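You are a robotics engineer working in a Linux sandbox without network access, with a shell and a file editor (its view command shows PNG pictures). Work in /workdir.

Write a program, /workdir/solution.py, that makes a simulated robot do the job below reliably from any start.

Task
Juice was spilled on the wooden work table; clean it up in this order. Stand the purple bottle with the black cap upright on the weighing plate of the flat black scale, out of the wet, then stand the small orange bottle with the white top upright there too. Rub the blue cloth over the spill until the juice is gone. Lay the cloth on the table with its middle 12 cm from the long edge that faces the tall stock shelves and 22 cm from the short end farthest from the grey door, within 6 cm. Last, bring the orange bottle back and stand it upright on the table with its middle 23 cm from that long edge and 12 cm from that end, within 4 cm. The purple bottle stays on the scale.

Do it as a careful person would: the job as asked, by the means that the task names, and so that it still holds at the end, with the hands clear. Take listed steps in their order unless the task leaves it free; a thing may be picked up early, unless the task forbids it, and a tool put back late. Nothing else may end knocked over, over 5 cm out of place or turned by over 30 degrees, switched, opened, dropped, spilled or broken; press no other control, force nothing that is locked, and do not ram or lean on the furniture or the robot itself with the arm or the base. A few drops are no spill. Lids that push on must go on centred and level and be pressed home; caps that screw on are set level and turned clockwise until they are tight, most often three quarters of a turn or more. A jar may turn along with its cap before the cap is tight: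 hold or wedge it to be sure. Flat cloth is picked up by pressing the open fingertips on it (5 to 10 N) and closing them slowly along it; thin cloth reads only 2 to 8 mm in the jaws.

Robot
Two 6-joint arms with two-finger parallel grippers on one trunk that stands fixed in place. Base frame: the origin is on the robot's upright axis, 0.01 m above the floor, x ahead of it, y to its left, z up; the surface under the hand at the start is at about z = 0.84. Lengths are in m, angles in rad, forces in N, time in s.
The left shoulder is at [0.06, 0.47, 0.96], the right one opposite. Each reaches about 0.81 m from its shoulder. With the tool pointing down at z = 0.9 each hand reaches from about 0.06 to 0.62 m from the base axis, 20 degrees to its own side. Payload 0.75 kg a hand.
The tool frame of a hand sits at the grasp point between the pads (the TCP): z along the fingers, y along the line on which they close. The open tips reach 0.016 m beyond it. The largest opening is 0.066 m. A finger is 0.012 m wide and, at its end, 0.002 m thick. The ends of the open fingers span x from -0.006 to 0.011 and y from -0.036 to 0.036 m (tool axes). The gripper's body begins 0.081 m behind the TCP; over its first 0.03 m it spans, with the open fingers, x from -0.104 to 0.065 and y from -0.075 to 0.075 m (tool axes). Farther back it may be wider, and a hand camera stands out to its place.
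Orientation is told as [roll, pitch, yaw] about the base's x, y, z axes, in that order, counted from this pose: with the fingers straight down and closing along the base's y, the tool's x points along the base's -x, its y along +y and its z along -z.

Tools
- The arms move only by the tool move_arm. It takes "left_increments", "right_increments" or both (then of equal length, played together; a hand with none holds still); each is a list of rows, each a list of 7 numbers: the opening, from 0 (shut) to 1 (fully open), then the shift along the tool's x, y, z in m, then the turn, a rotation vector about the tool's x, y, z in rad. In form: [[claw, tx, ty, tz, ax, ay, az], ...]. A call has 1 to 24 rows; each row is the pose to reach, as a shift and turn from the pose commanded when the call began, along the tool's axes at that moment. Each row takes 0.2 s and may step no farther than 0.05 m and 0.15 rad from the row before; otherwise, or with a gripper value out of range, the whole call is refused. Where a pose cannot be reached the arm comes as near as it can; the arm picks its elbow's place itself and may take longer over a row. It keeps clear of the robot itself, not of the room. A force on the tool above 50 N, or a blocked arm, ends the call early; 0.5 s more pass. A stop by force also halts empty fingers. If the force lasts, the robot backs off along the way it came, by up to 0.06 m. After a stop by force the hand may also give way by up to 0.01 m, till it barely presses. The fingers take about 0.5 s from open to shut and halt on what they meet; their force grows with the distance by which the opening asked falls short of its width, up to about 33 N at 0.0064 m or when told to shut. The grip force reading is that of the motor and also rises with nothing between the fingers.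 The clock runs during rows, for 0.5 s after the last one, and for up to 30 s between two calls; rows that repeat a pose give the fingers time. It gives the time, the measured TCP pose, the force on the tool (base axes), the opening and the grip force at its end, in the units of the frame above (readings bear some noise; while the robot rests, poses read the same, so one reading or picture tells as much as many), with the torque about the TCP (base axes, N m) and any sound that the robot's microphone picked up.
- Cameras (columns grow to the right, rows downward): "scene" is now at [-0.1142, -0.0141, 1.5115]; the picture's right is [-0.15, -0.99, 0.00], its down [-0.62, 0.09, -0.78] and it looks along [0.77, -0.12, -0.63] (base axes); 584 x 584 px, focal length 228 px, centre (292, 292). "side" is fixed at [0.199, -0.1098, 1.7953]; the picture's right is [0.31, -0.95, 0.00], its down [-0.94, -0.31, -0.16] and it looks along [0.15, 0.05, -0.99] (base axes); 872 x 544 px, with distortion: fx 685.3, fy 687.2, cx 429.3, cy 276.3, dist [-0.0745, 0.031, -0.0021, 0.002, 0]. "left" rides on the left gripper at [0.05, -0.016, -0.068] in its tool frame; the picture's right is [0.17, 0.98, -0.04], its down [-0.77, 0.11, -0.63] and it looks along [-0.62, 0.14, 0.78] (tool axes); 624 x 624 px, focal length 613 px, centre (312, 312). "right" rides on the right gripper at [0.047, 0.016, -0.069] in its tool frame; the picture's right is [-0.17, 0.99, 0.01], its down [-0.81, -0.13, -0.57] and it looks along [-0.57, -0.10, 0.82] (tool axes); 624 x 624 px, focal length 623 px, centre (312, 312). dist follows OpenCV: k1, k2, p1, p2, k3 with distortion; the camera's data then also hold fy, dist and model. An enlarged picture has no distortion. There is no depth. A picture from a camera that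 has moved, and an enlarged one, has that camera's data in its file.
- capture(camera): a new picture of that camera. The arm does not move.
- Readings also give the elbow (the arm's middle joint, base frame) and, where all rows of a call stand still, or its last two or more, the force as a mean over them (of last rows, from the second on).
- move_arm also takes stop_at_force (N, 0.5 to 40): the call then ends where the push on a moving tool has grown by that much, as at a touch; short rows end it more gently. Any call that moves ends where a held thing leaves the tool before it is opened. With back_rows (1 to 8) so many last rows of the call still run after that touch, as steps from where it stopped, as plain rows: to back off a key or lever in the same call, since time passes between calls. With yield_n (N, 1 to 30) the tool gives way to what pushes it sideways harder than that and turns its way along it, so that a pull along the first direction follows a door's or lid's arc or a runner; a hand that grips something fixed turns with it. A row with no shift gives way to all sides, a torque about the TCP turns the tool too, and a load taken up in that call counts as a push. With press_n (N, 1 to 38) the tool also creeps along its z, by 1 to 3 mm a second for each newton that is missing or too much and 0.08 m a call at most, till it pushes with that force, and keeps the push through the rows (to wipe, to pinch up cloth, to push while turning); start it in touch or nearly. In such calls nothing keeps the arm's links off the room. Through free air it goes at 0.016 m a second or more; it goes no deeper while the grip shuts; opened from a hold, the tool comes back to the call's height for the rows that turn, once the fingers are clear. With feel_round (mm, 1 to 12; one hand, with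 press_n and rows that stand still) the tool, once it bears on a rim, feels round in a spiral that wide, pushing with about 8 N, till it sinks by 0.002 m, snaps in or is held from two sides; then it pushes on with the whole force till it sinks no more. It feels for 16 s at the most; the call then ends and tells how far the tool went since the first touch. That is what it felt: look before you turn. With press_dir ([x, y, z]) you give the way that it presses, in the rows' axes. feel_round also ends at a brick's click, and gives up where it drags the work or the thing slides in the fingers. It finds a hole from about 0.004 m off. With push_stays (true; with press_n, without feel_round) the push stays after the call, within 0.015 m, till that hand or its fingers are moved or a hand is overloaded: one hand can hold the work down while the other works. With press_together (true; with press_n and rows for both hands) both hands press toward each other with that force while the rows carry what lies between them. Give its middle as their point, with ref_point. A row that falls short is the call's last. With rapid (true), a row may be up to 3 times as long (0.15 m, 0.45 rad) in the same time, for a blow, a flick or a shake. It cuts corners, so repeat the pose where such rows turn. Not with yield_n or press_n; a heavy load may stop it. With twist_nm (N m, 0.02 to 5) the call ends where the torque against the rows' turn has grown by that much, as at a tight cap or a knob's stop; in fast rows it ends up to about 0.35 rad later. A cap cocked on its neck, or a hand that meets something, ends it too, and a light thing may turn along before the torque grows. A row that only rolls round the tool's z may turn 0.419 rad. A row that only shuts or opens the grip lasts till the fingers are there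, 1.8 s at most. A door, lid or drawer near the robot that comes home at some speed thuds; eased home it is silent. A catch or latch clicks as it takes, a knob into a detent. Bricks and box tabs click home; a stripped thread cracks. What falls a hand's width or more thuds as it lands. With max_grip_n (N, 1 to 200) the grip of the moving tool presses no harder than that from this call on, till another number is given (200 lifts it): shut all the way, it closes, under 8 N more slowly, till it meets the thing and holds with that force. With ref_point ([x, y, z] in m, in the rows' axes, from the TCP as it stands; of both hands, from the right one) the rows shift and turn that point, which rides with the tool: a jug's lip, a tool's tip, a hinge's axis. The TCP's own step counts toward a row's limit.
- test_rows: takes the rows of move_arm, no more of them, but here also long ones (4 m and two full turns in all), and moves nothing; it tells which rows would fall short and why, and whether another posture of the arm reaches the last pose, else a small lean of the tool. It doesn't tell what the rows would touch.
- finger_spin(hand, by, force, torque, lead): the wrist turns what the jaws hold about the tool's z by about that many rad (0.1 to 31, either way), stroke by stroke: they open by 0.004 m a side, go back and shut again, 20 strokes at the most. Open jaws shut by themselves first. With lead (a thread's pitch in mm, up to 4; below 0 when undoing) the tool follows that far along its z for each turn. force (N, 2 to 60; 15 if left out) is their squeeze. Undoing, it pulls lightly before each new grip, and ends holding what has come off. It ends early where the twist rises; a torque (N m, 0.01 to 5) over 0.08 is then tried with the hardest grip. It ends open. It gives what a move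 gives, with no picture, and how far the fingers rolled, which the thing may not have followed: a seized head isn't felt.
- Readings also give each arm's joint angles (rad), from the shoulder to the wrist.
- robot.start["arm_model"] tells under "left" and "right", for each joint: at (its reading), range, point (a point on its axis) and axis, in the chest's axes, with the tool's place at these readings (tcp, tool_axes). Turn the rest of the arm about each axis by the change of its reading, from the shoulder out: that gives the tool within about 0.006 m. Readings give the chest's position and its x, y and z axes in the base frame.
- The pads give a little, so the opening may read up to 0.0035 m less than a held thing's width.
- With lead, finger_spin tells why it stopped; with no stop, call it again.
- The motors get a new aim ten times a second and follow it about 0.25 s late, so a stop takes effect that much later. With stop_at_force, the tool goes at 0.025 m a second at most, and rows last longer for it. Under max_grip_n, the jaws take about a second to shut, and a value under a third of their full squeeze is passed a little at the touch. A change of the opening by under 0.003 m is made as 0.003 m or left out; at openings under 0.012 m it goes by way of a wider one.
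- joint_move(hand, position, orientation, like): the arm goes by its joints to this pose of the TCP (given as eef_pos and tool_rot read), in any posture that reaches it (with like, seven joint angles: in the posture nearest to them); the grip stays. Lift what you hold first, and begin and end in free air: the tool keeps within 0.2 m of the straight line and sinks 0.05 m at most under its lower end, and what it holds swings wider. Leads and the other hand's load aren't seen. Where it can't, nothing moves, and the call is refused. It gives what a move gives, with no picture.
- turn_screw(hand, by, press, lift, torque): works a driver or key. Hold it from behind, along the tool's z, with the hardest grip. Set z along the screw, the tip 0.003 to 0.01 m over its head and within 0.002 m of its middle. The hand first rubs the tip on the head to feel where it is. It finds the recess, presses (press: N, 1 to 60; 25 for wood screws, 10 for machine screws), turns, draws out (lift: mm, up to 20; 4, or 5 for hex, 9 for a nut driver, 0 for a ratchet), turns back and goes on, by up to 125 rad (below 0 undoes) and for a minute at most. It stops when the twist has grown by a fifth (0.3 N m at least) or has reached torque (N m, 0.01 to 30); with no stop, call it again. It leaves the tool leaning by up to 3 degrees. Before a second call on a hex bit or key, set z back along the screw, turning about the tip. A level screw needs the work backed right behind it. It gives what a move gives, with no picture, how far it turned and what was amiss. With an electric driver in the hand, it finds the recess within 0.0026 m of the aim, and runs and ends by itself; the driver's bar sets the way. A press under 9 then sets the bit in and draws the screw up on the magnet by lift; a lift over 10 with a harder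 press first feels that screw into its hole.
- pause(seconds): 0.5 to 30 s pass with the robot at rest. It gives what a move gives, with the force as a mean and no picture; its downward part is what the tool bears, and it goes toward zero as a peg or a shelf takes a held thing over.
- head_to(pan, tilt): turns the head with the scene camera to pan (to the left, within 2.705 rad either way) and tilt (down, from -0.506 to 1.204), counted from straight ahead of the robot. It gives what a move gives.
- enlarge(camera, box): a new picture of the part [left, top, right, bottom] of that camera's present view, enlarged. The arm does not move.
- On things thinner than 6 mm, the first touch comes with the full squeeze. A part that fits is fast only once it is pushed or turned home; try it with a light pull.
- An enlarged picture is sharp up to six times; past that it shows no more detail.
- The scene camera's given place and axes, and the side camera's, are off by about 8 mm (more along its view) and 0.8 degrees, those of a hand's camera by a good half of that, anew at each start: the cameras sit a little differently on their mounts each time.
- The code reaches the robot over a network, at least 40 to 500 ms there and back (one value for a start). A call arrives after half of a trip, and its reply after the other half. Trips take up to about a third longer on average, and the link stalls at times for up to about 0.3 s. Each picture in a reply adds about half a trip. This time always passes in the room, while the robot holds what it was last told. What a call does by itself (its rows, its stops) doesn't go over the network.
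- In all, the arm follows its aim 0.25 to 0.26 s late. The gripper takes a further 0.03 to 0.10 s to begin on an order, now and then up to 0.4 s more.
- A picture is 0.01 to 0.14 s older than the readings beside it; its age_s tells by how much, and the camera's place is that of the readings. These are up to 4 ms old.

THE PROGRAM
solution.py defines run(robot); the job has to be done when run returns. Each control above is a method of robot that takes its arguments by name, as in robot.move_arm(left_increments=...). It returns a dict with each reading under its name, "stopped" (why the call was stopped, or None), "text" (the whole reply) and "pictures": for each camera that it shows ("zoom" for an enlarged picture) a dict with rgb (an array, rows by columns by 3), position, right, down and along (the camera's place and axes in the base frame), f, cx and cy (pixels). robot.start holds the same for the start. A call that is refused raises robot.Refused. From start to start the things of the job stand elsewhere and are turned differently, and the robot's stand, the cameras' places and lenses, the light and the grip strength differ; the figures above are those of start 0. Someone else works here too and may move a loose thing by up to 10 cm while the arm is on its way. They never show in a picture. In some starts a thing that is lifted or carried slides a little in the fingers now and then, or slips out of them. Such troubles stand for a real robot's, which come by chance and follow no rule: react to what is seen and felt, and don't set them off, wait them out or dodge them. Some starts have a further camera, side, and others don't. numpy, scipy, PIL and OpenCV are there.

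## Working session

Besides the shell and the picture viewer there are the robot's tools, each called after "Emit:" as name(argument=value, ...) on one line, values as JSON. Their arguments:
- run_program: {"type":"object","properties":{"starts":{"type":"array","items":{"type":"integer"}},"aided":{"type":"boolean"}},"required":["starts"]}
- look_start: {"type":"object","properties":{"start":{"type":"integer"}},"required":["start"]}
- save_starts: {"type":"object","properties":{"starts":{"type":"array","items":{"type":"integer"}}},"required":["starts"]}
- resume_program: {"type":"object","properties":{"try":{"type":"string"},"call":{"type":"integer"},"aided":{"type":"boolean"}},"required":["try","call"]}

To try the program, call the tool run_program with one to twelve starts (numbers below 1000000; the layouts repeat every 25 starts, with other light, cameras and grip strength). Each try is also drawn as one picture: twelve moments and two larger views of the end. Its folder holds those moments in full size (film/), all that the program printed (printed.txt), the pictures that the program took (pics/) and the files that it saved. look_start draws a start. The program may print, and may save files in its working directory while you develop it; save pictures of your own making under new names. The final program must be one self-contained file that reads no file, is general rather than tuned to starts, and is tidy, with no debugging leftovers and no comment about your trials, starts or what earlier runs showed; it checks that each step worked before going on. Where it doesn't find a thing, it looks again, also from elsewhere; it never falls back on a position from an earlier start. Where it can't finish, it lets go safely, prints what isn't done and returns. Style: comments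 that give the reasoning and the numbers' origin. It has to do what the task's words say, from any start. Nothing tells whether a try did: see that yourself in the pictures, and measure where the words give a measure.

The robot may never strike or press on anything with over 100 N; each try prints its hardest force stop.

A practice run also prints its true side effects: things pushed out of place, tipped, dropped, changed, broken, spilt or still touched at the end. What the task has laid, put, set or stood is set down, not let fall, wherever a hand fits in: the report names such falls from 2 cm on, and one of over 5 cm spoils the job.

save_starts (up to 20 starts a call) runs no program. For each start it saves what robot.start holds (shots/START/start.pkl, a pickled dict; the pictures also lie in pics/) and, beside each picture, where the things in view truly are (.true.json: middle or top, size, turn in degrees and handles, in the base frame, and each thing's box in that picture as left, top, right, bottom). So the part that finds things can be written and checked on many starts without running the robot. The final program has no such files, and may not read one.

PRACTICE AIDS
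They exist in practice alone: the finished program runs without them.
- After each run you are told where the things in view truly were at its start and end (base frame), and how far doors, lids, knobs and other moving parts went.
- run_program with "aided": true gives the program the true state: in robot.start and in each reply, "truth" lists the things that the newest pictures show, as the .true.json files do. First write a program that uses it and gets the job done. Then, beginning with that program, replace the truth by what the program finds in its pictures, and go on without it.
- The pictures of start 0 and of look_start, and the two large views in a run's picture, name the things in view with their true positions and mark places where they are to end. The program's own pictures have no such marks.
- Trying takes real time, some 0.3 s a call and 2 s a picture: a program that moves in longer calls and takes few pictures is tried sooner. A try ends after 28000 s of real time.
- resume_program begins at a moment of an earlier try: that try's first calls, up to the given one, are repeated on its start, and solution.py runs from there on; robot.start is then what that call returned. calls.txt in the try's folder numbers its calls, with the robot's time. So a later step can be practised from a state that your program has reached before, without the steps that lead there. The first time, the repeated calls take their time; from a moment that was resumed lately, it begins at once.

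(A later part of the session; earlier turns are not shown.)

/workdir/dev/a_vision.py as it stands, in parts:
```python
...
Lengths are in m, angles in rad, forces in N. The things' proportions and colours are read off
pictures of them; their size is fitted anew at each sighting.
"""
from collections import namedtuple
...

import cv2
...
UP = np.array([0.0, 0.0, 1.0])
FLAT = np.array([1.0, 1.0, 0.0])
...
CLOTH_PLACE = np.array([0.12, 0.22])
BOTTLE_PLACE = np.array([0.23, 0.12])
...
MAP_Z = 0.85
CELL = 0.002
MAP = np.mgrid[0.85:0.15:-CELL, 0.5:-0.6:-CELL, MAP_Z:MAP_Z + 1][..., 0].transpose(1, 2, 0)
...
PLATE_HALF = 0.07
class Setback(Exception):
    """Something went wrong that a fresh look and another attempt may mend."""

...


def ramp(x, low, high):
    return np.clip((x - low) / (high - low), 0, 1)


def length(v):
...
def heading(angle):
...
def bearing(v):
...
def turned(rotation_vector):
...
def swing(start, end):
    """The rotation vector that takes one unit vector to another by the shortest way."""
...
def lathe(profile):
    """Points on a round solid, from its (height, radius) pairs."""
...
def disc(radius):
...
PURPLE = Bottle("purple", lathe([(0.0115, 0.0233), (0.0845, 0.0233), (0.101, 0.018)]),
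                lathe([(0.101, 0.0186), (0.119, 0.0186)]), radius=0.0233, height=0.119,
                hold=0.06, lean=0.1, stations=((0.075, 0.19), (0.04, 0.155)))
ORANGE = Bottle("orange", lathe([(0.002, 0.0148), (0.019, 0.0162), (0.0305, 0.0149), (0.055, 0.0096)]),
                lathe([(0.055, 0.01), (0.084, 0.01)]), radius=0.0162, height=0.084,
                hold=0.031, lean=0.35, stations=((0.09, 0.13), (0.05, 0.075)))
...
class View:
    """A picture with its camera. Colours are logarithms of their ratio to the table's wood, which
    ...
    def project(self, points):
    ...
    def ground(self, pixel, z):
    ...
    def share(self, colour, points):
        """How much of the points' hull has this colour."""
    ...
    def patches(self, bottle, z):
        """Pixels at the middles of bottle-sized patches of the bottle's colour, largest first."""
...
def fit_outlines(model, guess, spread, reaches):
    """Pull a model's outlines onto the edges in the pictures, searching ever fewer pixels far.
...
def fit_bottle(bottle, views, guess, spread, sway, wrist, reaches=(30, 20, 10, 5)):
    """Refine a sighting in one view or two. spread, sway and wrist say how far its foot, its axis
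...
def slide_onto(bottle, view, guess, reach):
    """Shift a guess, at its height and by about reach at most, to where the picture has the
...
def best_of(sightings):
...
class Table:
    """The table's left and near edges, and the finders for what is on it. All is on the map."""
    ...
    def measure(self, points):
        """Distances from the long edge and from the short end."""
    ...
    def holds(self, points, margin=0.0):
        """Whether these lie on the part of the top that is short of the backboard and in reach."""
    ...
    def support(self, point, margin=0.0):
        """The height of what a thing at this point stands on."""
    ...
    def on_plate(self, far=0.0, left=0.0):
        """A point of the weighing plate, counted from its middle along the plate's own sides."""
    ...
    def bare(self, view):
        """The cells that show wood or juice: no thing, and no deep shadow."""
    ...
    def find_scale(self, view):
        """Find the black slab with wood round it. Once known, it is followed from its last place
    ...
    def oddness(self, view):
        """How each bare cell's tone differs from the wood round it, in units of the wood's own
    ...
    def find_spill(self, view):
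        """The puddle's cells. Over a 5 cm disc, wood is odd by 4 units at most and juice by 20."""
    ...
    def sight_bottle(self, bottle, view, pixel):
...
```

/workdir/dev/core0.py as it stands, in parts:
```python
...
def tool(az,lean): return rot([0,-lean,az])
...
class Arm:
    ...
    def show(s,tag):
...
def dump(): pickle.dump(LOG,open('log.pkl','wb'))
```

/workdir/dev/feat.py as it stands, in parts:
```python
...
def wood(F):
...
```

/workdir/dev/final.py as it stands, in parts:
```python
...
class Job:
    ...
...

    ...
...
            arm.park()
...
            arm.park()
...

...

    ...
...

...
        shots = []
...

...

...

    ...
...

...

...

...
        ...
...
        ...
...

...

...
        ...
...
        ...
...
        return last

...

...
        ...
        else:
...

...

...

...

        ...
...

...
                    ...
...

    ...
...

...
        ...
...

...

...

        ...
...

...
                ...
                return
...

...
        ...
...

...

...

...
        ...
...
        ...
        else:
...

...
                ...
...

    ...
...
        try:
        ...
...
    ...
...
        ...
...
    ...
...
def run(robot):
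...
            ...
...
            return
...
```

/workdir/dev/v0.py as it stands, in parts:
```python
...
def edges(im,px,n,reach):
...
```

```bash
cd /workdir/dev && wc -l a_vision.py && tail -20 a_vision.py && cat > b_arm.py <<'EOF'


# ---------------------------------------------------------------------------------------- moving

FINGERS_DOWN = np.diag([-1.0, 1.0, -1.0])
FULL_OPENING = 0.066
TIP = 0.016  # the fingertips reach this far beyond the TCP
# From the arm's model: the wrist lies 0.2 behind the TCP, and the links take it 0.61 from the
# shoulder. The last 2 cm are left unused, where the elbow straightens.
WRIST = 0.2
REACH = 0.59
# The last 2 cm of a finger (tool axes, y from its pad): a wedge that ends 12 by 2 mm.
FINGER = np.array([[x, y, TIP] for x in (-0.006, 0.006) for y in (0.0005, 0.002)]
                  + [[x, y, TIP - 0.02] for x in (-0.01, 0.01) for y in (0.002, 0.011)])
TRAVEL_Z = MAP_Z + 0.22  # 6 cm between the fingertips and the tall bottle on the scale


def tool_axes(azimuth, lean):
    """Fingers down, their tips leaning toward the azimuth, and closing across it."""
    return Rotation.from_euler("xyz", [0, -lean, azimuth]).as_matrix() @ FINGERS_DOWN


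class Arm:
    """One arm. Rows count from the commanded pose (aim), which is kept apart from the reading."""

    def __init__(self, robot, side):
        self.robot, self.side = robot, side
        sign = 1 if side == "left" else -1
        self.shoulder = np.array([0.06, sign * 0.47, 0.96])
        self.rest = np.array([0.32, sign * 0.44, 1.12])  # beside the table, out of the head's view
        self.parked = False
        self.claw = 1.0
        self.camera_error = None
        self.landmarks = []  # (place on the map, how far from there this arm found it)
        self.read(robot.start)
        self.aim, self.aim_axes = self.tcp, self.axes

    def read(self, reply):
        self.tcp = np.array(reply[self.side + "_eef_pos"])
        self.axes = Rotation.from_euler("xyz", reply[self.side + "_tool_rot"]).as_matrix() @ FINGERS_DOWN
        self.width = reply[self.side + "_width"]
        self.joints = reply[self.side + "_joint angles"]

    def from_map(self, point):
        """A map point in this arm's readings, going mostly by the nearest landmarks."""
        if not self.landmarks:
            return point
        places, errors = map(np.array, zip(*self.landmarks))
        return point + np.average(errors, axis=0, weights=1 / (length(places - point) ** 2 + 0.05 ** 2))

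    def azimuth(self, point):
        return bearing(point - self.shoulder)

    def lean_for(self, point, least=0.0, azimuth=None):
        """The least lean with which the TCP gets to the point and 6 cm above it."""
        azimuth = self.azimuth(point) if azimuth is None else azimuth
        for lean in np.arange(least, 1.3, 0.02):
            if length(point + 0.06 * UP - WRIST * tool_axes(azimuth, lean)[:, 2] - self.shoulder) < REACH:
                return lean
        return np.pi / 2

    def play(self, poses, **options):
        """Run through (TCP, axes, claw) poses, 24 to a call. A stop is a setback."""
        self.parked = False
        for first in range(0, len(poses), 24):
            batch, into_tool = poses[first:first + 24], self.aim_axes.T
            rows = [[float(value) for value in (claw, *into_tool @ (tcp - self.aim),
                                                *Rotation.from_matrix(into_tool @ axes).as_rotvec())]
                    for tcp, axes, claw in batch]
            if "press_n" in options:
                options["press_dir"] = (into_tool @ -UP).tolist()
            reply = self.robot.move_arm(**{self.side + "_increments": rows}, **options)
            self.read(reply)
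            self.aim, self.aim_axes, self.claw = batch[-1]
            if reply["stopped"]:
                self.aim, self.aim_axes = self.tcp, self.axes
                raise Setback(reply["stopped"])
            if "press_n" in options:  # pressing leaves the aim a little under the surface
                self.aim = self.aim * FLAT + (self.tcp[2] - 0.003) * UP

    def go(self, tcp, axes=None, claw=None, step=0.04, dwell=0, **options):
        """Move in a straight line by at most step a row, then hold still for dwell rows."""
        turn = np.zeros(3) if axes is None else Rotation.from_matrix(axes @ self.aim_axes.T).as_rotvec()
        count = int(max(length(tcp - self.aim) / step, length(turn) / 0.13)) + 1
        self.play([(self.aim + part * (tcp - self.aim), turned(part * turn) @ self.aim_axes,
                    self.claw if claw is None else claw)
                   for part in np.minimum(np.arange(1, count + dwell + 1) / count, 1)], **options)

    def trim(self, tcp):
        """Make up for what the soft joints have left of the way to this point."""
        if length(tcp - self.tcp) > 0.02:
            raise Setback("the hand is held up on its way")
        if length(tcp - self.tcp) > 0.003:
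            self.go(self.aim + tcp - self.tcp)

    def work_fingers(self, claw, rows, **options):
        start = min(max(self.width / FULL_OPENING, 0), 1)
        self.play([(self.aim, self.aim_axes, part) for part in [*np.linspace(start, claw, rows), claw]], **options)

    def touch_down(self, force):
        """Creep down till the hand sinks no more. The force reading has too much friction in it to
        show so light a touch, but the height shows it."""
        for rows in [8] + [4] * 15:
            before = self.tcp[2]
            self.go(self.aim, dwell=rows - 1, press_n=force)
            if before - self.tcp[2] < 0.0005:
                return self.tcp[2]
        raise Setback("the hand found nothing to rest on")

    def rise(self):
        """Go up to the travel height, drawing in as far as the arm's reach demands."""
        if self.aim[2] < TRAVEL_Z:
            above, inward = self.aim * FLAT + TRAVEL_Z * UP, -heading(self.azimuth(self.aim))
            for draw in np.arange(0, 0.2, 0.01):
                if length(above + draw * inward - WRIST * self.aim_axes[:, 2] - self.shoulder) < REACH:
                    break
            self.go(above + draw * inward)

    def travel(self, tcp, axes, claw):
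        """Come to a pose from above, and from the shoulder's side, where the arm has the reach."""
        drop = max(TRAVEL_Z - tcp[2], 0)
        self.rise()
        self.go(tcp + drop * (UP - 0.5 * heading(self.azimuth(tcp))), axes, claw)
        self.go(tcp, dwell=1)

    def park(self):
        if not self.parked:
            self.rise()
            self.go(self.rest, FINGERS_DOWN)
            # The only absolute command: it ends any drift between the aim kept here and the robot's.
            self.read(self.robot.joint_move(hand=self.side, position=self.rest.tolist(),
                                            orientation=[0.0, 0.0, 0.0], like=self.joints))
            self.parked = True

    def let_go(self):
        """Lower whatever is held till it rests, open the hand and take it up."""
        if self.claw == 0:
            if self.width > 0.01:
                self.touch_down(5)
            self.work_fingers(1, 4)
        self.rise()
EOF
cat > c_job.py <<'EOF'


# --------------------------------------------------------------------------------------- the job

ATTEMPTS = 8
MOST_LEAN = 0.72  # beyond this the hand's body comes within 2 cm of the scale's top
CLEARANCE = 0.035  # under a carried bottle: room for the arm's sag and for a slide in the fingers
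GOOD_MATCH = 0.5  # a bottle in plain view gives 0.7 to 0.85, as its cap hides some of the body
PINCHED = 0.0008  # shut on nothing the jaws read 0, on cloth 2 mm or more


class Job:
    def __init__(self, robot):
        self.robot = robot
        self.arms = {side: Arm(robot, side) for side in ("left", "right")}
        self.wood = {}  # by camera
        self.head = None  # the head camera's whole view
        self.table = None
        self.bottles = {}  # last sightings on the map, by colour
        self.spill = None

    # ------------------------------------------------------------------------------------ looking

    def look(self, camera, box=None):
        if box is None:
            picture = self.robot.capture(camera=camera)["pictures"][camera]
        else:
            picture = self.robot.enlarge(camera=camera, box=box)["pictures"]["zoom"]
        view = View(camera, picture, self.wood.get(camera))
        self.wood[camera] = view.wood
        arm = self.arms.get(camera)
        if arm:
            view.tcp, view.tool = arm.tcp, arm.axes
            if arm.camera_error is not None:
                view.eye = view.eye - arm.axes @ arm.camera_error
        return view

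    def look_at(self, *points):
        """The head's view, enlarged to a square that takes in these points."""
        pixels = self.head.project(np.array(points))
        side = int(min(np.ptp(pixels, axis=0).max(), self.head.size.min()))
        corner = np.clip((pixels.min(axis=0) + pixels.max(axis=0) - side) / 2, 0, self.head.size - side)
        left, top = map(int, corner)
        return self.look("scene", [left, top, left + side, top + side])

    def overview(self):
        return self.look_at([0.22, 0.45, MAP_Z], [0.22, -0.52, MAP_Z], [0.8, 0, MAP_Z])

    def close_up(self, point, radius):
        return self.look_at(point + [0, radius, 0], point - [0, radius, 0])

    def turn_head(self, pan):
        self.robot.head_to(pan=pan, tilt=0.87)  # looks at the table 0.45 ahead
        self.head = self.look("scene")

    def search(self, name, finder):
        """Find a thing with the arms out of the way. Failing that, look again with the head turned
        to either side, and then with each hand's camera from over the table."""
        for arm in self.arms.values():
            arm.park()
        found = finder(self.overview())
        if found is None:
            for pan in (0.35, -0.35, 0.0):
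                self.turn_head(pan)
                found = finder(self.overview()) if found is None else found
        for arm in self.arms.values():
            for spot in ([0.35, 0.1, MAP_Z], [0.55, 0.1, MAP_Z], [0.55, -0.2, MAP_Z], [0.35, -0.2, MAP_Z]):
                if found is None and self.table:
                    azimuth = arm.azimuth(np.array(spot))
                    arm.travel(arm.shoulder + 0.3 * heading(azimuth) + 0.2 * UP, tool_axes(azimuth, 0.1), 1)
                    found = finder(self.look(arm.side))
            arm.park()
        if found is None:
            raise Lost(f"the {name} is nowhere to be seen")
        return found

    def sight_closely(self, bottle, point):
        """The bottle that the head sees at this point, if any."""
        view = self.close_up(point, 0.1)
        return self.table.sight_bottle(bottle, view, view.project(point))

    def find_bottle(self, bottle):
        def finder(view):
            if view.camera == "scene":
                self.table.find_scale(view)
            pixels = [pixel for pixel in view.patches(bottle, MAP_Z)
                      if self.table.holds(view.ground(pixel, MAP_Z + bottle.radius), 0.02)]
            for pixel in pixels[:3]:
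                if view.camera == "scene":
                    seen = self.sight_closely(bottle, view.ground(pixel, MAP_Z + bottle.hold))
                else:
                    seen = self.table.sight_bottle(bottle, view, pixel)
                if seen.match > GOOD_MATCH:
                    return seen
            return None

        self.bottles[bottle.colour] = self.search(bottle.colour + " bottle", finder)
        return self.bottles[bottle.colour]

    def find_cloth(self):
        return self.search("cloth", self.table.find_cloth)

    def neighbour(self, bottle):
        """The other bottle, and points along it on the map."""
        other = ORANGE if bottle is PURPLE else PURPLE
        seen = self.bottles[other.colour]
        return other, seen.foot + np.linspace(0, other.height, 5)[:, None] * seen.axis

    def calibrate(self, arm):
        """Find how the hand's camera sits from where it sees its own fingers, at two openings."""
        shots = []
        for claw in (0.4, 0.75):
            arm.go(arm.aim, claw=claw, dwell=2)
            shots.append((self.look(arm.side), arm.width))

        def model(error):
            return [(view, view.project(view.tcp + ((FINGER + [0, width / 2, 0]) * [1, side, 1] + error) @ view.tool.T),
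                     view.colour["black"]) for view, width in shots for side in (-1, 1)]

        error, match = fit_outlines(model, [0, 0, 0], [0.005] * 3, (70, 35, 20, 10, 6, 4))
        if match > 0.35:  # about half of a wedge's outline runs inside the finger
            arm.camera_error = error

    # ------------------------------------------------------------------------------------ bottles

    def approach_azimuth(self, arm, bottle, foot):
        """From the shoulder, but turned aside as far as it takes to keep the open hand (0.06 to
        either side of the TCP, and behind it) 4 cm from the other bottle's axis."""
        _, points = self.neighbour(bottle)

        def room(aside):
            ahead, across, _ = ((points - foot) @ turned((arm.azimuth(foot) + aside) * UP)).T
            gaps = np.hypot(np.maximum(abs(ahead + 0.07) - 0.082, 0), np.maximum(abs(across) - 0.06, 0))
            return min(gaps.min(), 0.04)

        return arm.azimuth(foot) + max((0, -0.2, 0.2, -0.4, 0.4, -0.7, 0.7, -1, 1), key=room)

    def home_in(self, arm, bottle, on_map, stations):
        """Bring the open hand to two (offset from the foot, axes) stations in turn, and fit the
        bottle to the hand camera's pictures there. Returns the sighting and the last view."""
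        seen = on_map._replace(foot=arm.from_map(on_map.foot))
        (offset, axes), (near_offset, near_axes) = stations
        arm.travel(seen.foot + offset, axes, 1)
        if arm.camera_error is None:
            self.calibrate(arm)
            arm.go(arm.aim, claw=1, dwell=1)
        far = self.look(arm.side)
        first = fit_bottle(bottle, [far], slide_onto(bottle, far, seen, 0.06), (0.03, 0.03, 0.015), 0.02, 0.06)
        if first.match < GOOD_MATCH:
            raise Setback(f"the {bottle.colour} bottle isn't where it was")
        # The pair of sightings is only a landmark if the bottle is still where the map has it.
        check = self.close_up(on_map.foot + bottle.hold * on_map.axis, 0.1)
        again = fit_bottle(bottle, [check], on_map, (0.003, 0.003, 0.0005), 0.01, 0.0001, (5,))
        if again.match < 0.3 * on_map.match:
            raise Setback(f"the {bottle.colour} bottle has been moved")

        arm.go(first.foot + near_offset, near_axes, step=0.03, dwell=1)
        near = self.look(arm.side)
        seen = fit_bottle(bottle, [far, near], first, (0.01, 0.01, 0.01), 0.02, 0.05, (40, 20, 10, 5))
        if seen.match < GOOD_MATCH or length(seen.foot - first.foot) > 0.02:
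            raise Setback(f"the {bottle.colour} bottle has been moved")
        arm.landmarks.append((again.foot, seen.foot - again.foot))
        return seen, near

    def close_on(self, arm, bottle, seen, earlier, hold, axes):
        """Put the open hand round the bottle, hold above its foot; centre it on a last look, and grip."""
        arm.go(seen.foot + hold * seen.axis - 0.02 * axes[:, 2], axes, step=0.02)
        arm.go(seen.foot + hold * seen.axis, step=0.01, dwell=1)
        last = fit_bottle(bottle, [earlier, self.look(arm.side)], seen, (0.005,) * 3, 0.02, 0.04, (50, 25, 12, 5))
        if last.match < 0.3:
            raise Setback(f"the {bottle.colour} bottle isn't between the fingers")
        arm.trim(last.foot + hold * last.axis)
        arm.go(arm.aim, claw=0, max_grip_n=20)  # over ten times its weight, and gentle on plastic
        if not 0.5 * bottle.radius < arm.width < 2.4 * bottle.radius:
            raise Setback(f"the fingers missed the {bottle.colour} bottle")
        return last

    def check_hold(self, arm, bottle, hold):
        """Look how the bottle sits in the hand now. hold is its last sighting, in the tool's axes
        and from the TCP. It can have slid down as far as the fingers are long."""
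        if arm.width < 0.5 * bottle.radius:
            raise Setback(f"the {bottle.colour} bottle slipped out")
        view = self.look(arm.side)
        seen = best_of(fit_bottle(bottle, [view], hold._replace(foot=arm.tcp + arm.axes @ hold.foot - slide * UP,
                                                                axis=arm.axes @ hold.axis),
                                  (0.004, 0.004, 0.008), 0.06, 0.0001, (50, 25, 12, 5))
                       for slide in np.arange(0, 0.045, 0.01))
        if seen.match < 0.35:
            return hold
        return seen._replace(foot=(seen.foot - arm.tcp) @ arm.axes, axis=seen.axis @ arm.axes)

    def carry(self, arm, bottle, seen, goal):
        """Take the gripped bottle to goal() and stand it there. It goes low, in legs of 0.1, with a
        look at the hold and at the scale before each, since either may have shifted."""
        hold = seen._replace(foot=(seen.foot - arm.tcp) @ arm.axes, axis=seen.axis @ arm.axes)
        other, other_points = self.neighbour(bottle)
        arm.go(arm.aim + (CLEARANCE + 0.01) * UP, step=0.015)  # going up, the arm stays 1 cm short
        for _ in range(12):
            hold = self.check_hold(arm, bottle, hold)
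            if goal()[2] > MAP_Z:
                self.table.find_scale(self.overview())
            target = arm.from_map(goal())
            foot = arm.aim + arm.aim_axes @ hold.foot
            way = (target - foot) * FLAT
            if length(way) < 0.01:
                break
            part = 1 / np.ceil(length(way) / 0.11)
            track = foot - target + goal() + np.linspace(0, part, 12)[:, None] * way
            floor = self.table.support(track, bottle.radius + 0.03).max()
            if length((track[:, None] - other_points) * FLAT).min() < bottle.radius + other.radius + 0.02:
                floor = other_points[:, 2].max() + other.radius * (np.ptp(other_points[:, 2]) < 0.05)
            climb = (floor - goal()[2] + target[2] + CLEARANCE - foot[2]) * UP
            if climb[2] > 0.005:
                arm.go(arm.aim + climb + 0.01 * UP, step=0.015)
            turn = self.approach_azimuth(arm, bottle, goal()) - bearing(np.cross(arm.aim_axes[:, 1], UP))
            axes = turned(part * turn * UP) @ arm.aim_axes
            arm.go(foot + part * way + climb - axes @ hold.foot, axes, step=0.014)
        else:
            raise Setback(f"the {bottle.colour} bottle's place keeps changing")
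        self.set_down(arm, bottle, hold, target)

    def set_down(self, arm, bottle, hold, target):
        """Lower the bottle, plumb, till it rests; open, and leave upward and back."""
        axes = arm.aim_axes
        tilt = swing(axes @ hold.axis, UP)
        if length(tilt) > 0.1:  # less is within the fit's error, and a bottle rights itself from 0.3
            axes = turned(tilt) @ axes
        tcp = target - axes @ hold.foot
        arm.go(tcp + 0.012 * UP, axes, step=0.01)
        arm.trim(tcp * FLAT + arm.tcp * UP)
        if arm.touch_down(4) > tcp[2] + 0.004:  # friction may have passed for the table
            arm.touch_down(8)
        arm.go(arm.aim + 0.003 * UP)
        arm.work_fingers(1, 4)
        arm.go(target + (bottle.height + 0.07) * UP - 0.04 * np.cross(axes[:, 1], UP), step=0.025)

    def relay_spot(self):
        """A dry, free spot that both arms reach: up to 5 cm of room counts first, then reach."""
        view = self.overview()
        free = self.table.bare(view)
        spill = self.table.find_spill(view)
        room = ndimage.distance_transform_edt(free) * CELL
        if spill is not None:  # the fingers may pass over the juice, so it needs less room
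            room = np.minimum(room, ndimage.distance_transform_edt(~spill) * CELL + 0.012)
        room = np.minimum(room, length(MAP - self.table.place(BOTTLE_PLACE)) - 0.02)
        stretch = np.max([length((MAP - arm.shoulder) * FLAT) for arm in self.arms.values()], axis=0)
        score = np.minimum(room, 0.05) - 0.1 * stretch - np.maximum(stretch - 0.68, 0)
        return MAP.reshape(-1, 3)[score.argmax()]

    def move_bottle(self, bottle, on_map, goal):
        """Take an upright bottle to goal(), or, if no arm reaches both ends, to where the other
        arm can take over. Tells whether it went the whole way."""
        def lean(arm):
            return max(arm.lean_for(arm.from_map(foot) + bottle.hold * UP, bottle.lean,
                                    self.approach_azimuth(arm, bottle, foot)) for foot in (on_map.foot, goal()))

        whole_way = min(map(lean, self.arms.values())) <= MOST_LEAN
        if not whole_way:
            goal = self.relay_spot().copy
        arm = min(self.arms.values(), key=lean)
        if lean(arm) > 1:
            raise Setback(f"the {bottle.colour} bottle is out of reach")
        azimuth = self.approach_azimuth(arm, bottle, on_map.foot)
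        stations = []
        for back, up in bottle.stations:
            offset = up * UP - back * heading(azimuth)
            least = arm.lean_for(arm.from_map(on_map.foot) + offset - 0.04 * UP, bottle.lean, azimuth)
            stations.append((offset, tool_axes(azimuth, least)))
        seen, view = self.home_in(arm, bottle, on_map, stations)
        # The lean has to stay as it is from grip to release, or the bottle would tilt with it.
        axes = tool_axes(azimuth, lean(arm))
        if arm.aim[2] > seen.foot[2] + bottle.height:  # come down over the cap, which is narrower
            arm.go(seen.foot + (bottle.height + 0.025) * UP, axes, step=0.02)
        self.carry(arm, bottle, self.close_on(arm, bottle, seen, view, bottle.hold, axes), goal)
        return whole_way

    def stand(self, bottle, goal, good, set_down=False):
        """See to it that the bottle has been set down, and stands upright, where good(foot) holds."""
        for _ in range(ATTEMPTS):
            seen = self.find_bottle(bottle)
            upright = seen.axis[2] > 0.9
            if upright and set_down and good(seen.foot):
                return
            set_down = False
            with self.mending():
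                if upright:
                    set_down = self.move_bottle(bottle, seen, goal)
                else:
                    raise Lost("lying")
        raise Lost(f"the {bottle.colour} bottle could not be stood in its place")

    # -------------------------------------------------------------------------------------- cloth

    def spot_on_cloth(self, arm, cloth):
        """Where this arm sets its fingers on the cloth: near the middle, or as much nearer to its
        shoulder as reach demands, and well inside the hem."""
        depth = ndimage.distance_transform_edt(cloth) * CELL
        spots = MAP[depth >= min(0.035, 0.8 * depth.max())]
        stretch = length((spots - arm.shoulder) * FLAT)
        return spots[np.argmin(length(spots - MAP[cloth].mean(axis=0)) + 3 * np.maximum(stretch - 0.64, 0))]

    def land_on_cloth(self, arm, spot, axes, claw, force):
        """Set the fingertips on the spot, after a look that the cloth is still there."""
        tcp = arm.from_map(spot) - TIP * axes[:, 2]
        if arm.parked:
            arm.travel(tcp + 0.045 * UP, axes, claw)
        else:
            arm.go(tcp + 0.04 * UP, axes)
        arm.go(tcp + 0.014 * UP, claw=claw, step=0.01)
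        if claw >= 0.5 and self.look(arm.side).share("blue", arm.from_map(spot) + lathe([(0, 0.012)])) < 0.25:
            raise Setback("the cloth has been moved")
        return arm.touch_down(force)

    def slide_cloth(self, cloth, middle):
        """Press two fingertips on the cloth and slide it till its middle is here."""
        shift = middle - MAP[cloth].mean(axis=0)

        def lean(arm):
            spot = arm.from_map(self.spot_on_cloth(arm, cloth))
            return max(arm.lean_for(spot), arm.lean_for(spot + shift))

        arm = min(self.arms.values(), key=lean)
        if lean(arm) > 1:
            raise Setback("the cloth is out of reach")
        spot = self.spot_on_cloth(arm, cloth)
        self.land_on_cloth(arm, spot, tool_axes(arm.azimuth(spot), lean(arm)), 0.5, 4)
        arm.go(arm.aim + shift, step=0.008, press_n=3)
        arm.go(arm.aim + 0.05 * UP)

    def pinch_cloth(self, arm, cloth):
        """Pinch up the cloth's middle. Both tips have to bear on it, but the hand may be rolled by
        0.1 against its reading. Rolled hard to one side, the open hand touches down higher than the
        nearly shut one, by the tips' travel times the true roll: both sides together give it."""
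        spot = self.spot_on_cloth(arm, cloth)
        azimuth = arm.azimuth(spot)
        level = tool_axes(azimuth, arm.lean_for(arm.from_map(spot)))
        roll = 0
        for side in (1, -1):
            axes = turned(0.17 * side * heading(azimuth)) @ level
            wide, narrow = (self.land_on_cloth(arm, spot, axes, claw, 5) for claw in (1, 0.2))
            roll += arm.axes[2, 1] / 2 - side * (wide - narrow) / (0.8 * FULL_OPENING)
        axes = turned(np.clip(roll, -0.15, 0.15) * heading(azimuth)) @ level
        for _ in range(2):
            self.land_on_cloth(arm, spot, axes, 1, 8)
            try:
                arm.work_fingers(0, 21, press_n=8, max_grip_n=200)
            except Setback:  # a fold that springs from between the tips stops the call
                arm.work_fingers(0, 7, press_n=8)
            arm.go(arm.aim + 0.025 * UP, step=0.015)
            if arm.width > PINCHED:
                return
        raise Setback("the fingers didn't catch the cloth")

    def draw_cloth(self, arm, spot):
        """Take the pinched cloth to the spot, so low that its skirt stays spread on the table."""
        spot = arm.from_map(spot)
        axes = tool_axes(arm.azimuth(spot), arm.lean_for(spot + 0.05 * heading(arm.azimuth(spot)) - 0.03 * UP))
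        tcp = spot - TIP * axes[:, 2] + 0.022 * UP
        arm.go(arm.aim * FLAT + (tcp[2] + 0.005) * UP)
        arm.go(tcp, axes, step=0.015, dwell=1)
        if arm.width < PINCHED:
            raise Setback("the cloth slipped out")

    def rub(self, arm, crosswise):
        """Rub to and fro over the whole spill, in strokes 15 mm apart: the width of the fingertips
        with the cloth under them. The tips stay 3 cm from the table's edges."""
        measures = self.table.measure(MAP[self.spill])
        low, high = np.maximum(measures.min(axis=0) - 0.005, 0.03), measures.max(axis=0) + 0.005
        count = int((high - low)[1 - crosswise] / 0.015) + 1
        corners = np.array([((k + end) % 2, (k + 0.5) / count) for k in range(count) for end in (0, 1)])
        middle = self.table.place((low + high) / 2)
        track = [middle, *map(self.table.place, low + (high - low) * corners[:, ::-1 if crosswise else 1]), middle]
        shifts = np.concatenate([np.linspace(a, b, int(length(b - a) / 0.012) + 2)[1:]
                                 for a, b in zip(track, track[1:])]) - middle
        start = arm.aim * FLAT
        for first in range(0, len(shifts), 24):  # each call sets out from the height then reached
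            arm.play([(start + shift + arm.aim * UP, arm.aim_axes, 0) for shift in shifts[first:first + 24]], press_n=4)
            if arm.width < PINCHED:
                raise Setback("the cloth slipped out")

    def film(self):
        """How the wood where the spill was differs from that round it, in patches 2 cm across."""
        view = self.close_up(MAP[self.spill].mean(axis=0), 0.15)
        kernel = disc(0.01 / CELL)
        odd = cv2.filter2D(self.table.oddness(view), -1, kernel / kernel.sum())
        return odd[cv2.dilate(self.spill.astype(np.uint8), kernel) > 0]

    def wipe(self):
        """Rub the spill till it is gone, and leave the cloth about at its place. The cloth soaks up
        the puddle at once, but a faint film takes about two passes."""
        if self.spill is None:
            self.spill = self.search("spill", self.table.find_spill)
        middle, place = MAP[self.spill].mean(axis=0), self.table.place(CLOTH_PLACE)
        arm = min(self.arms.values(), key=lambda arm: length(middle - arm.shoulder) + length(place - arm.shoulder))
        # Beside the spill on the arm's side, neither the hand nor its shadow is in the head's way.
        side, end = self.table.measure(middle)
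        aside = self.table.place([max(side - np.sign(arm.shoulder[1]) * 0.18, 0.07), max(end, 0.1)])
        before = None
        for _ in range(ATTEMPTS):
            with self.mending():
                if arm.claw > 0:
                    cloth = self.find_cloth()
                    centre = MAP[cloth].mean(axis=0)
                    if arm.lean_for(arm.from_map(centre)) > 0.5:  # too flat a hand to pinch with
                        self.slide_cloth(cloth, (centre + 2 * middle) / 3)
                        continue
                    self.pinch_cloth(arm, cloth)
                self.draw_cloth(arm, middle)
                arm.touch_down(4)
                for crosswise in (0, 1, 0):
                    self.rub(arm, crosswise)
                self.draw_cloth(arm, aside)
                film = self.film()
                # Clean wood stays under 4 units. A mark that more rubbing doesn't change is grain.
                if length(film).max() < 4 or (before is not None and length(film - before).max() < 1.5):
                    break
                before = film
        else:
            raise Lost("the juice could not be wiped up")
        with self.mending():
            self.draw_cloth(arm, place)
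            arm.touch_down(4)
            arm.work_fingers(0.9, 10, press_n=3)  # opening against the table smooths the fold out
            arm.go(arm.aim + 0.05 * UP, step=0.015)

    def lay_cloth(self):
        """Shift the cloth till its middle is within 2.5 cm (of the 6 allowed) of its place."""
        place = self.table.place(CLOTH_PLACE)
        for attempt in range(ATTEMPTS):
            cloth = self.find_cloth()
            if length(MAP[cloth].mean(axis=0) - place) < (0.025 if attempt < 2 else 0.04):
                return
            with self.mending():
                self.slide_cloth(cloth, place)
        raise Lost("the cloth could not be laid in its place")

    # -------------------------------------------------------------------------------------- steps

    @contextmanager
    def mending(self):
        """After a setback, free the hands; the caller then looks and tries again."""
        try:
            yield
        except (Setback, self.robot.Refused) as setback:
            print(f"Trying again: {setback}")
            self.free_hands()

    def free_hands(self):
        for arm in self.arms.values():
            for _ in range(3):
                with suppress(Setback, self.robot.Refused):
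                    arm.let_go()
                    arm.park()
                    break

    def weighed(self, foot):
        """Whether a bottle with this foot stands wholly on the weighing plate."""
        return np.all(abs((foot - self.table.on_plate()) @ self.table.scale_axes.T) < PLATE_HALF - 0.02)

    def survey(self):
        self.free_hands()
        self.turn_head(0.0)
        self.table = self.search("table's corner", Table.find)
        self.search("scale", self.table.find_scale)
        self.find_bottle(ORANGE)

    # The bottles take opposite corners of the plate, 8 cm apart, the small one nearer to the hands.
    def clear_purple(self, set_down=False):
        self.stand(PURPLE, lambda: self.table.on_plate(0.03, -0.025), self.weighed, set_down)

    def clear_orange(self):
        self.stand(ORANGE, lambda: self.table.on_plate(-0.036, 0.02), self.weighed)

    def return_orange(self, set_down=False):
        place = self.table.place(BOTTLE_PLACE)
        self.stand(ORANGE, place.copy, lambda foot: length(foot - place) < 0.02, set_down)

    def check_all(self):
        """Things may have been moved meanwhile: look at each again, and put right what isn't."""
        self.clear_purple(set_down=True)
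        self.lay_cloth()
        self.return_orange(set_down=True)


def run(robot):
    job = Job(robot)
    steps = [("finding the things", job.survey),
             ("the purple bottle onto the scale", job.clear_purple),
             ("the orange bottle onto the scale", job.clear_orange),
             ("wiping up the juice", job.wipe),
             ("the cloth to its place", job.lay_cloth),
             ("the orange bottle back onto the table", job.return_orange),
             ("the last check", job.check_all)]
    for number, (_, step) in enumerate(steps):
        try:
            step()
        except (Lost, Setback, robot.Refused) as reason:
            job.free_hands()
            print(f"Stopped: {reason}. Not done: {', '.join(name for name, _ in steps[number:])}.")
            return
    print("The job is done.")
EOF
python3 - <<'EOF'
s=open('a_vision.py').read()
s=s.replace("from collections import namedtuple\n","from collections import namedtuple\nfrom contextlib import contextmanager, suppress\n")
s=s.replace('''def ramp(x, low, high):''','''class Lost(Exception):
    """A step can't be finished."""


def ramp(x, low, high):''')
s=s.replace("        self.last = sightings\n","")
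open('a_vision.py','w').write(s)
EOF
cat > d_debug.py <<'EOF'


# ---- development harness: logs only, the job never reads what it records
import pickle as _pk, sys as _sys, builtins as _b, traceback as _tb
np.set_printoptions(precision=3, suppress=True, linewidth=200)
_LOG=[]; _OUT=open('out.txt','w',buffering=1); _S={'t':0,'truth':{}}
def _log(*a): _b.print(f"{_S['t']:6.1f}",*a,file=_OUT)
def print(*a): _b.print(*a); _log('PRINT',*a)
def _who():
    f=_sys._getframe(2); n=[]
    while f and len(n)<3:
        c=f.f_code.co_name
        if c[0] not in '_<' and c not in('play','go','look','look_at'): n.append(c)
        f=f.f_back
    return '<'.join(n)
def _tr():
    o=''
    for k,n in (('talc bottle','P'),('guest shampoo bottle','O')):
        t=_S['truth'].get(k)
        if t: o+=f" {n}[{t['centre'][0]:.3f} {t['centre'][1]:.3f} {t['foot_top_z'][0]:.3f}]/{t['tilt']}"
    t=_S['truth'].get('blue cleaning cloth')
    if t: o+=f" C[{t['centre'][0]:.3f} {t['centre'][1]:.3f}]/{t.get('lies_open')}"
    return o
class _Spy:
    def __init__(s,r): s._r=r; s.start=r.start; s.Refused=r.Refused
    def __getattr__(s,n):
        def _call(**k):
            who=_who(); r=getattr(s._r,n)(**k); _S['t']=r.get('t',_S['t']); _S['truth'].update({t['name']:t for t in r.get('truth',[])})
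            if n in('capture','enlarge'):
                p=list(r['pictures'].values())[0]; a=_S['job'].arms.get(k['camera'])
                _LOG.append(dict(tag=who,cam=k['camera'],pic=p,t=_S['t'],truth=dict(_S['truth']),p=a and a.tcp,R=a and a.axes,w=a and a.width,err=a and a.camera_error)); _log('.pic',len(_LOG)-1,k['camera'],who)
            elif n=='move_arm':
                h='left' if 'left_increments' in k else 'right'
                _log('.mv',h[0],who,len(k[h+'_increments']),np.array(r[h+'_eef_pos']),'w',r[h+'_width'],_tr(),'STOP '+r['stopped'] if r['stopped'] else '',[l for l in r['text'].split('\n') if 'short' in l or 'sound' in l or 'heard' in l] or '')
            return r
        return _call
def _wrap(owner,name,show):
    f=owner[name] if isinstance(owner,dict) else getattr(owner,name)
    def _w(*a,**k):
        r=f(*a,**k); m=show(r,*a)
        if m: _log(name,m)
        return r
    if isinstance(owner,dict): owner[name]=_w
    else: setattr(owner,name,_w)
def _ss(s): return f"foot{s.foot} axis{s.axis.round(2)} wrist{s.wrist.round(2)} m={s.match:.2f}"
_wrap(globals(),'fit_bottle',lambda r,b,v,*a: _sys._getframe(2).f_code.co_name in('home_in','close_on') and f"{v[-1].camera} {_ss(r)}")
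_wrap(globals(),'best_of',lambda r,s: isinstance(s,list) and len(s)>5 and f"upright {s[0].match:.2f} lying {max(q.match for q in s[1:]):.2f}")
_wrap(Job,'find_bottle',lambda r,j,b: f"{b.colour} {_ss(r)} meas{j.table.measure(r.foot)} plate{(r.foot-j.table.on_plate())@j.table.scale_axes.T}{_tr()}")
_wrap(Job,'check_hold',lambda r,j,a,b,h: f"{_ss(r)} kept={r is h} base{a.tcp+a.axes@r.foot}{_tr()}")
_wrap(Job,'calibrate',lambda r,j,a: f"{a.camera_error}")
_wrap(Job,'relay_spot',lambda r,j: f"{r} {j.table.measure(r)}")
_wrap(Job,'film',lambda r,j: f"{length(r).max():.1f}{_tr()}")
_wrap(Job,'find_cloth',lambda r,j: f"{j.table.measure(MAP[r].mean(0))} area {r.sum()*0.04:.0f}{_tr()}")
_wrap(Job,'land_on_cloth',lambda r,j,a,s,ax,c,f: f"z={r:.4f} exp={a.from_map(s)[2]:.4f} roll={ax[2,1]:.3f}/{a.axes[2,1]:.3f} lean={np.arccos(-ax[2,2]):.2f} claw={c}")
_wrap(Job,'pinch_cloth',lambda r,j,a,c: f"w={a.width}{_tr()}")
_wrap(View,'share',lambda r,v,c,p: c=='blue' and f"{r:.2f}")
_wrap(Job,'__init__',lambda r,j,rb: _S.update(job=j))
_run=run
def run(robot):
    _S['truth'].update({t['name']:t for t in robot.start.get('truth',[])})
    try: _run(_Spy(robot))
    except Exception: print(_tb.format_exc())
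    finally: _pk.dump(_LOG,open('log.pkl','wb'))
EOF
cat > build.sh <<'EOF'
cd /workdir/dev; cat a_vision.py b_arm.py c_job.py > final.py
cat final.py "$@" > ../solution.py; python3 -m pyflakes final.py 2>/dev/null; python3 -c "import final"
EOF
sh build.sh d_debug.py; df -h /workdir | tail -1; du -sh /workdir/runs
```

```text
428 a_vision.py
        mean = cv2.filter2D(odd, -1, kernel / kernel.sum())
        peak = np.unravel_index(length(mean).argmax(), mean.shape[:2])
        if length(mean[peak]) < 6:
            return None
        labels, _ = ndimage.label(cv2.GaussianBlur(odd, (0, 0), 1) @ mean[peak] > 0.5 * length(mean[peak]) ** 2)
        return labels == labels[peak] if labels[peak] else None

    def sight_bottle(self, bottle, view, pixel):
        """How the bottle at this pixel stands or lies: the best fit of upright and 18 ways of
        lying, each on the table or on the scale as its place demands."""
        sightings = []
        for axis in [UP] + [heading(angle) for angle in np.radians(np.arange(0, 360, 20))]:
            rise = bottle.hold if axis[2] else bottle.radius
            z = self.support(view.ground(pixel, MAP_Z + SCALE_TOP + rise))
            guess = Sighting(view.ground(pixel, z + rise) - bottle.hold * axis, axis, np.zeros(3), 0)
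            sightings.append(fit_bottle(bottle, [view], slide_onto(bottle, view, guess, 0.04), (0.01, 0.01, 0.0005),
                                        sway=0.02 if axis[2] else 0.05,
                                        wrist=0.0001 if view.camera == "scene" else 0.03, reaches=(12, 8, 4)))
        self.last = sightings
        return best_of(sightings)
/dev/vda        252G  2.5G   79G   4% /
1018M	/workdir/runs
```

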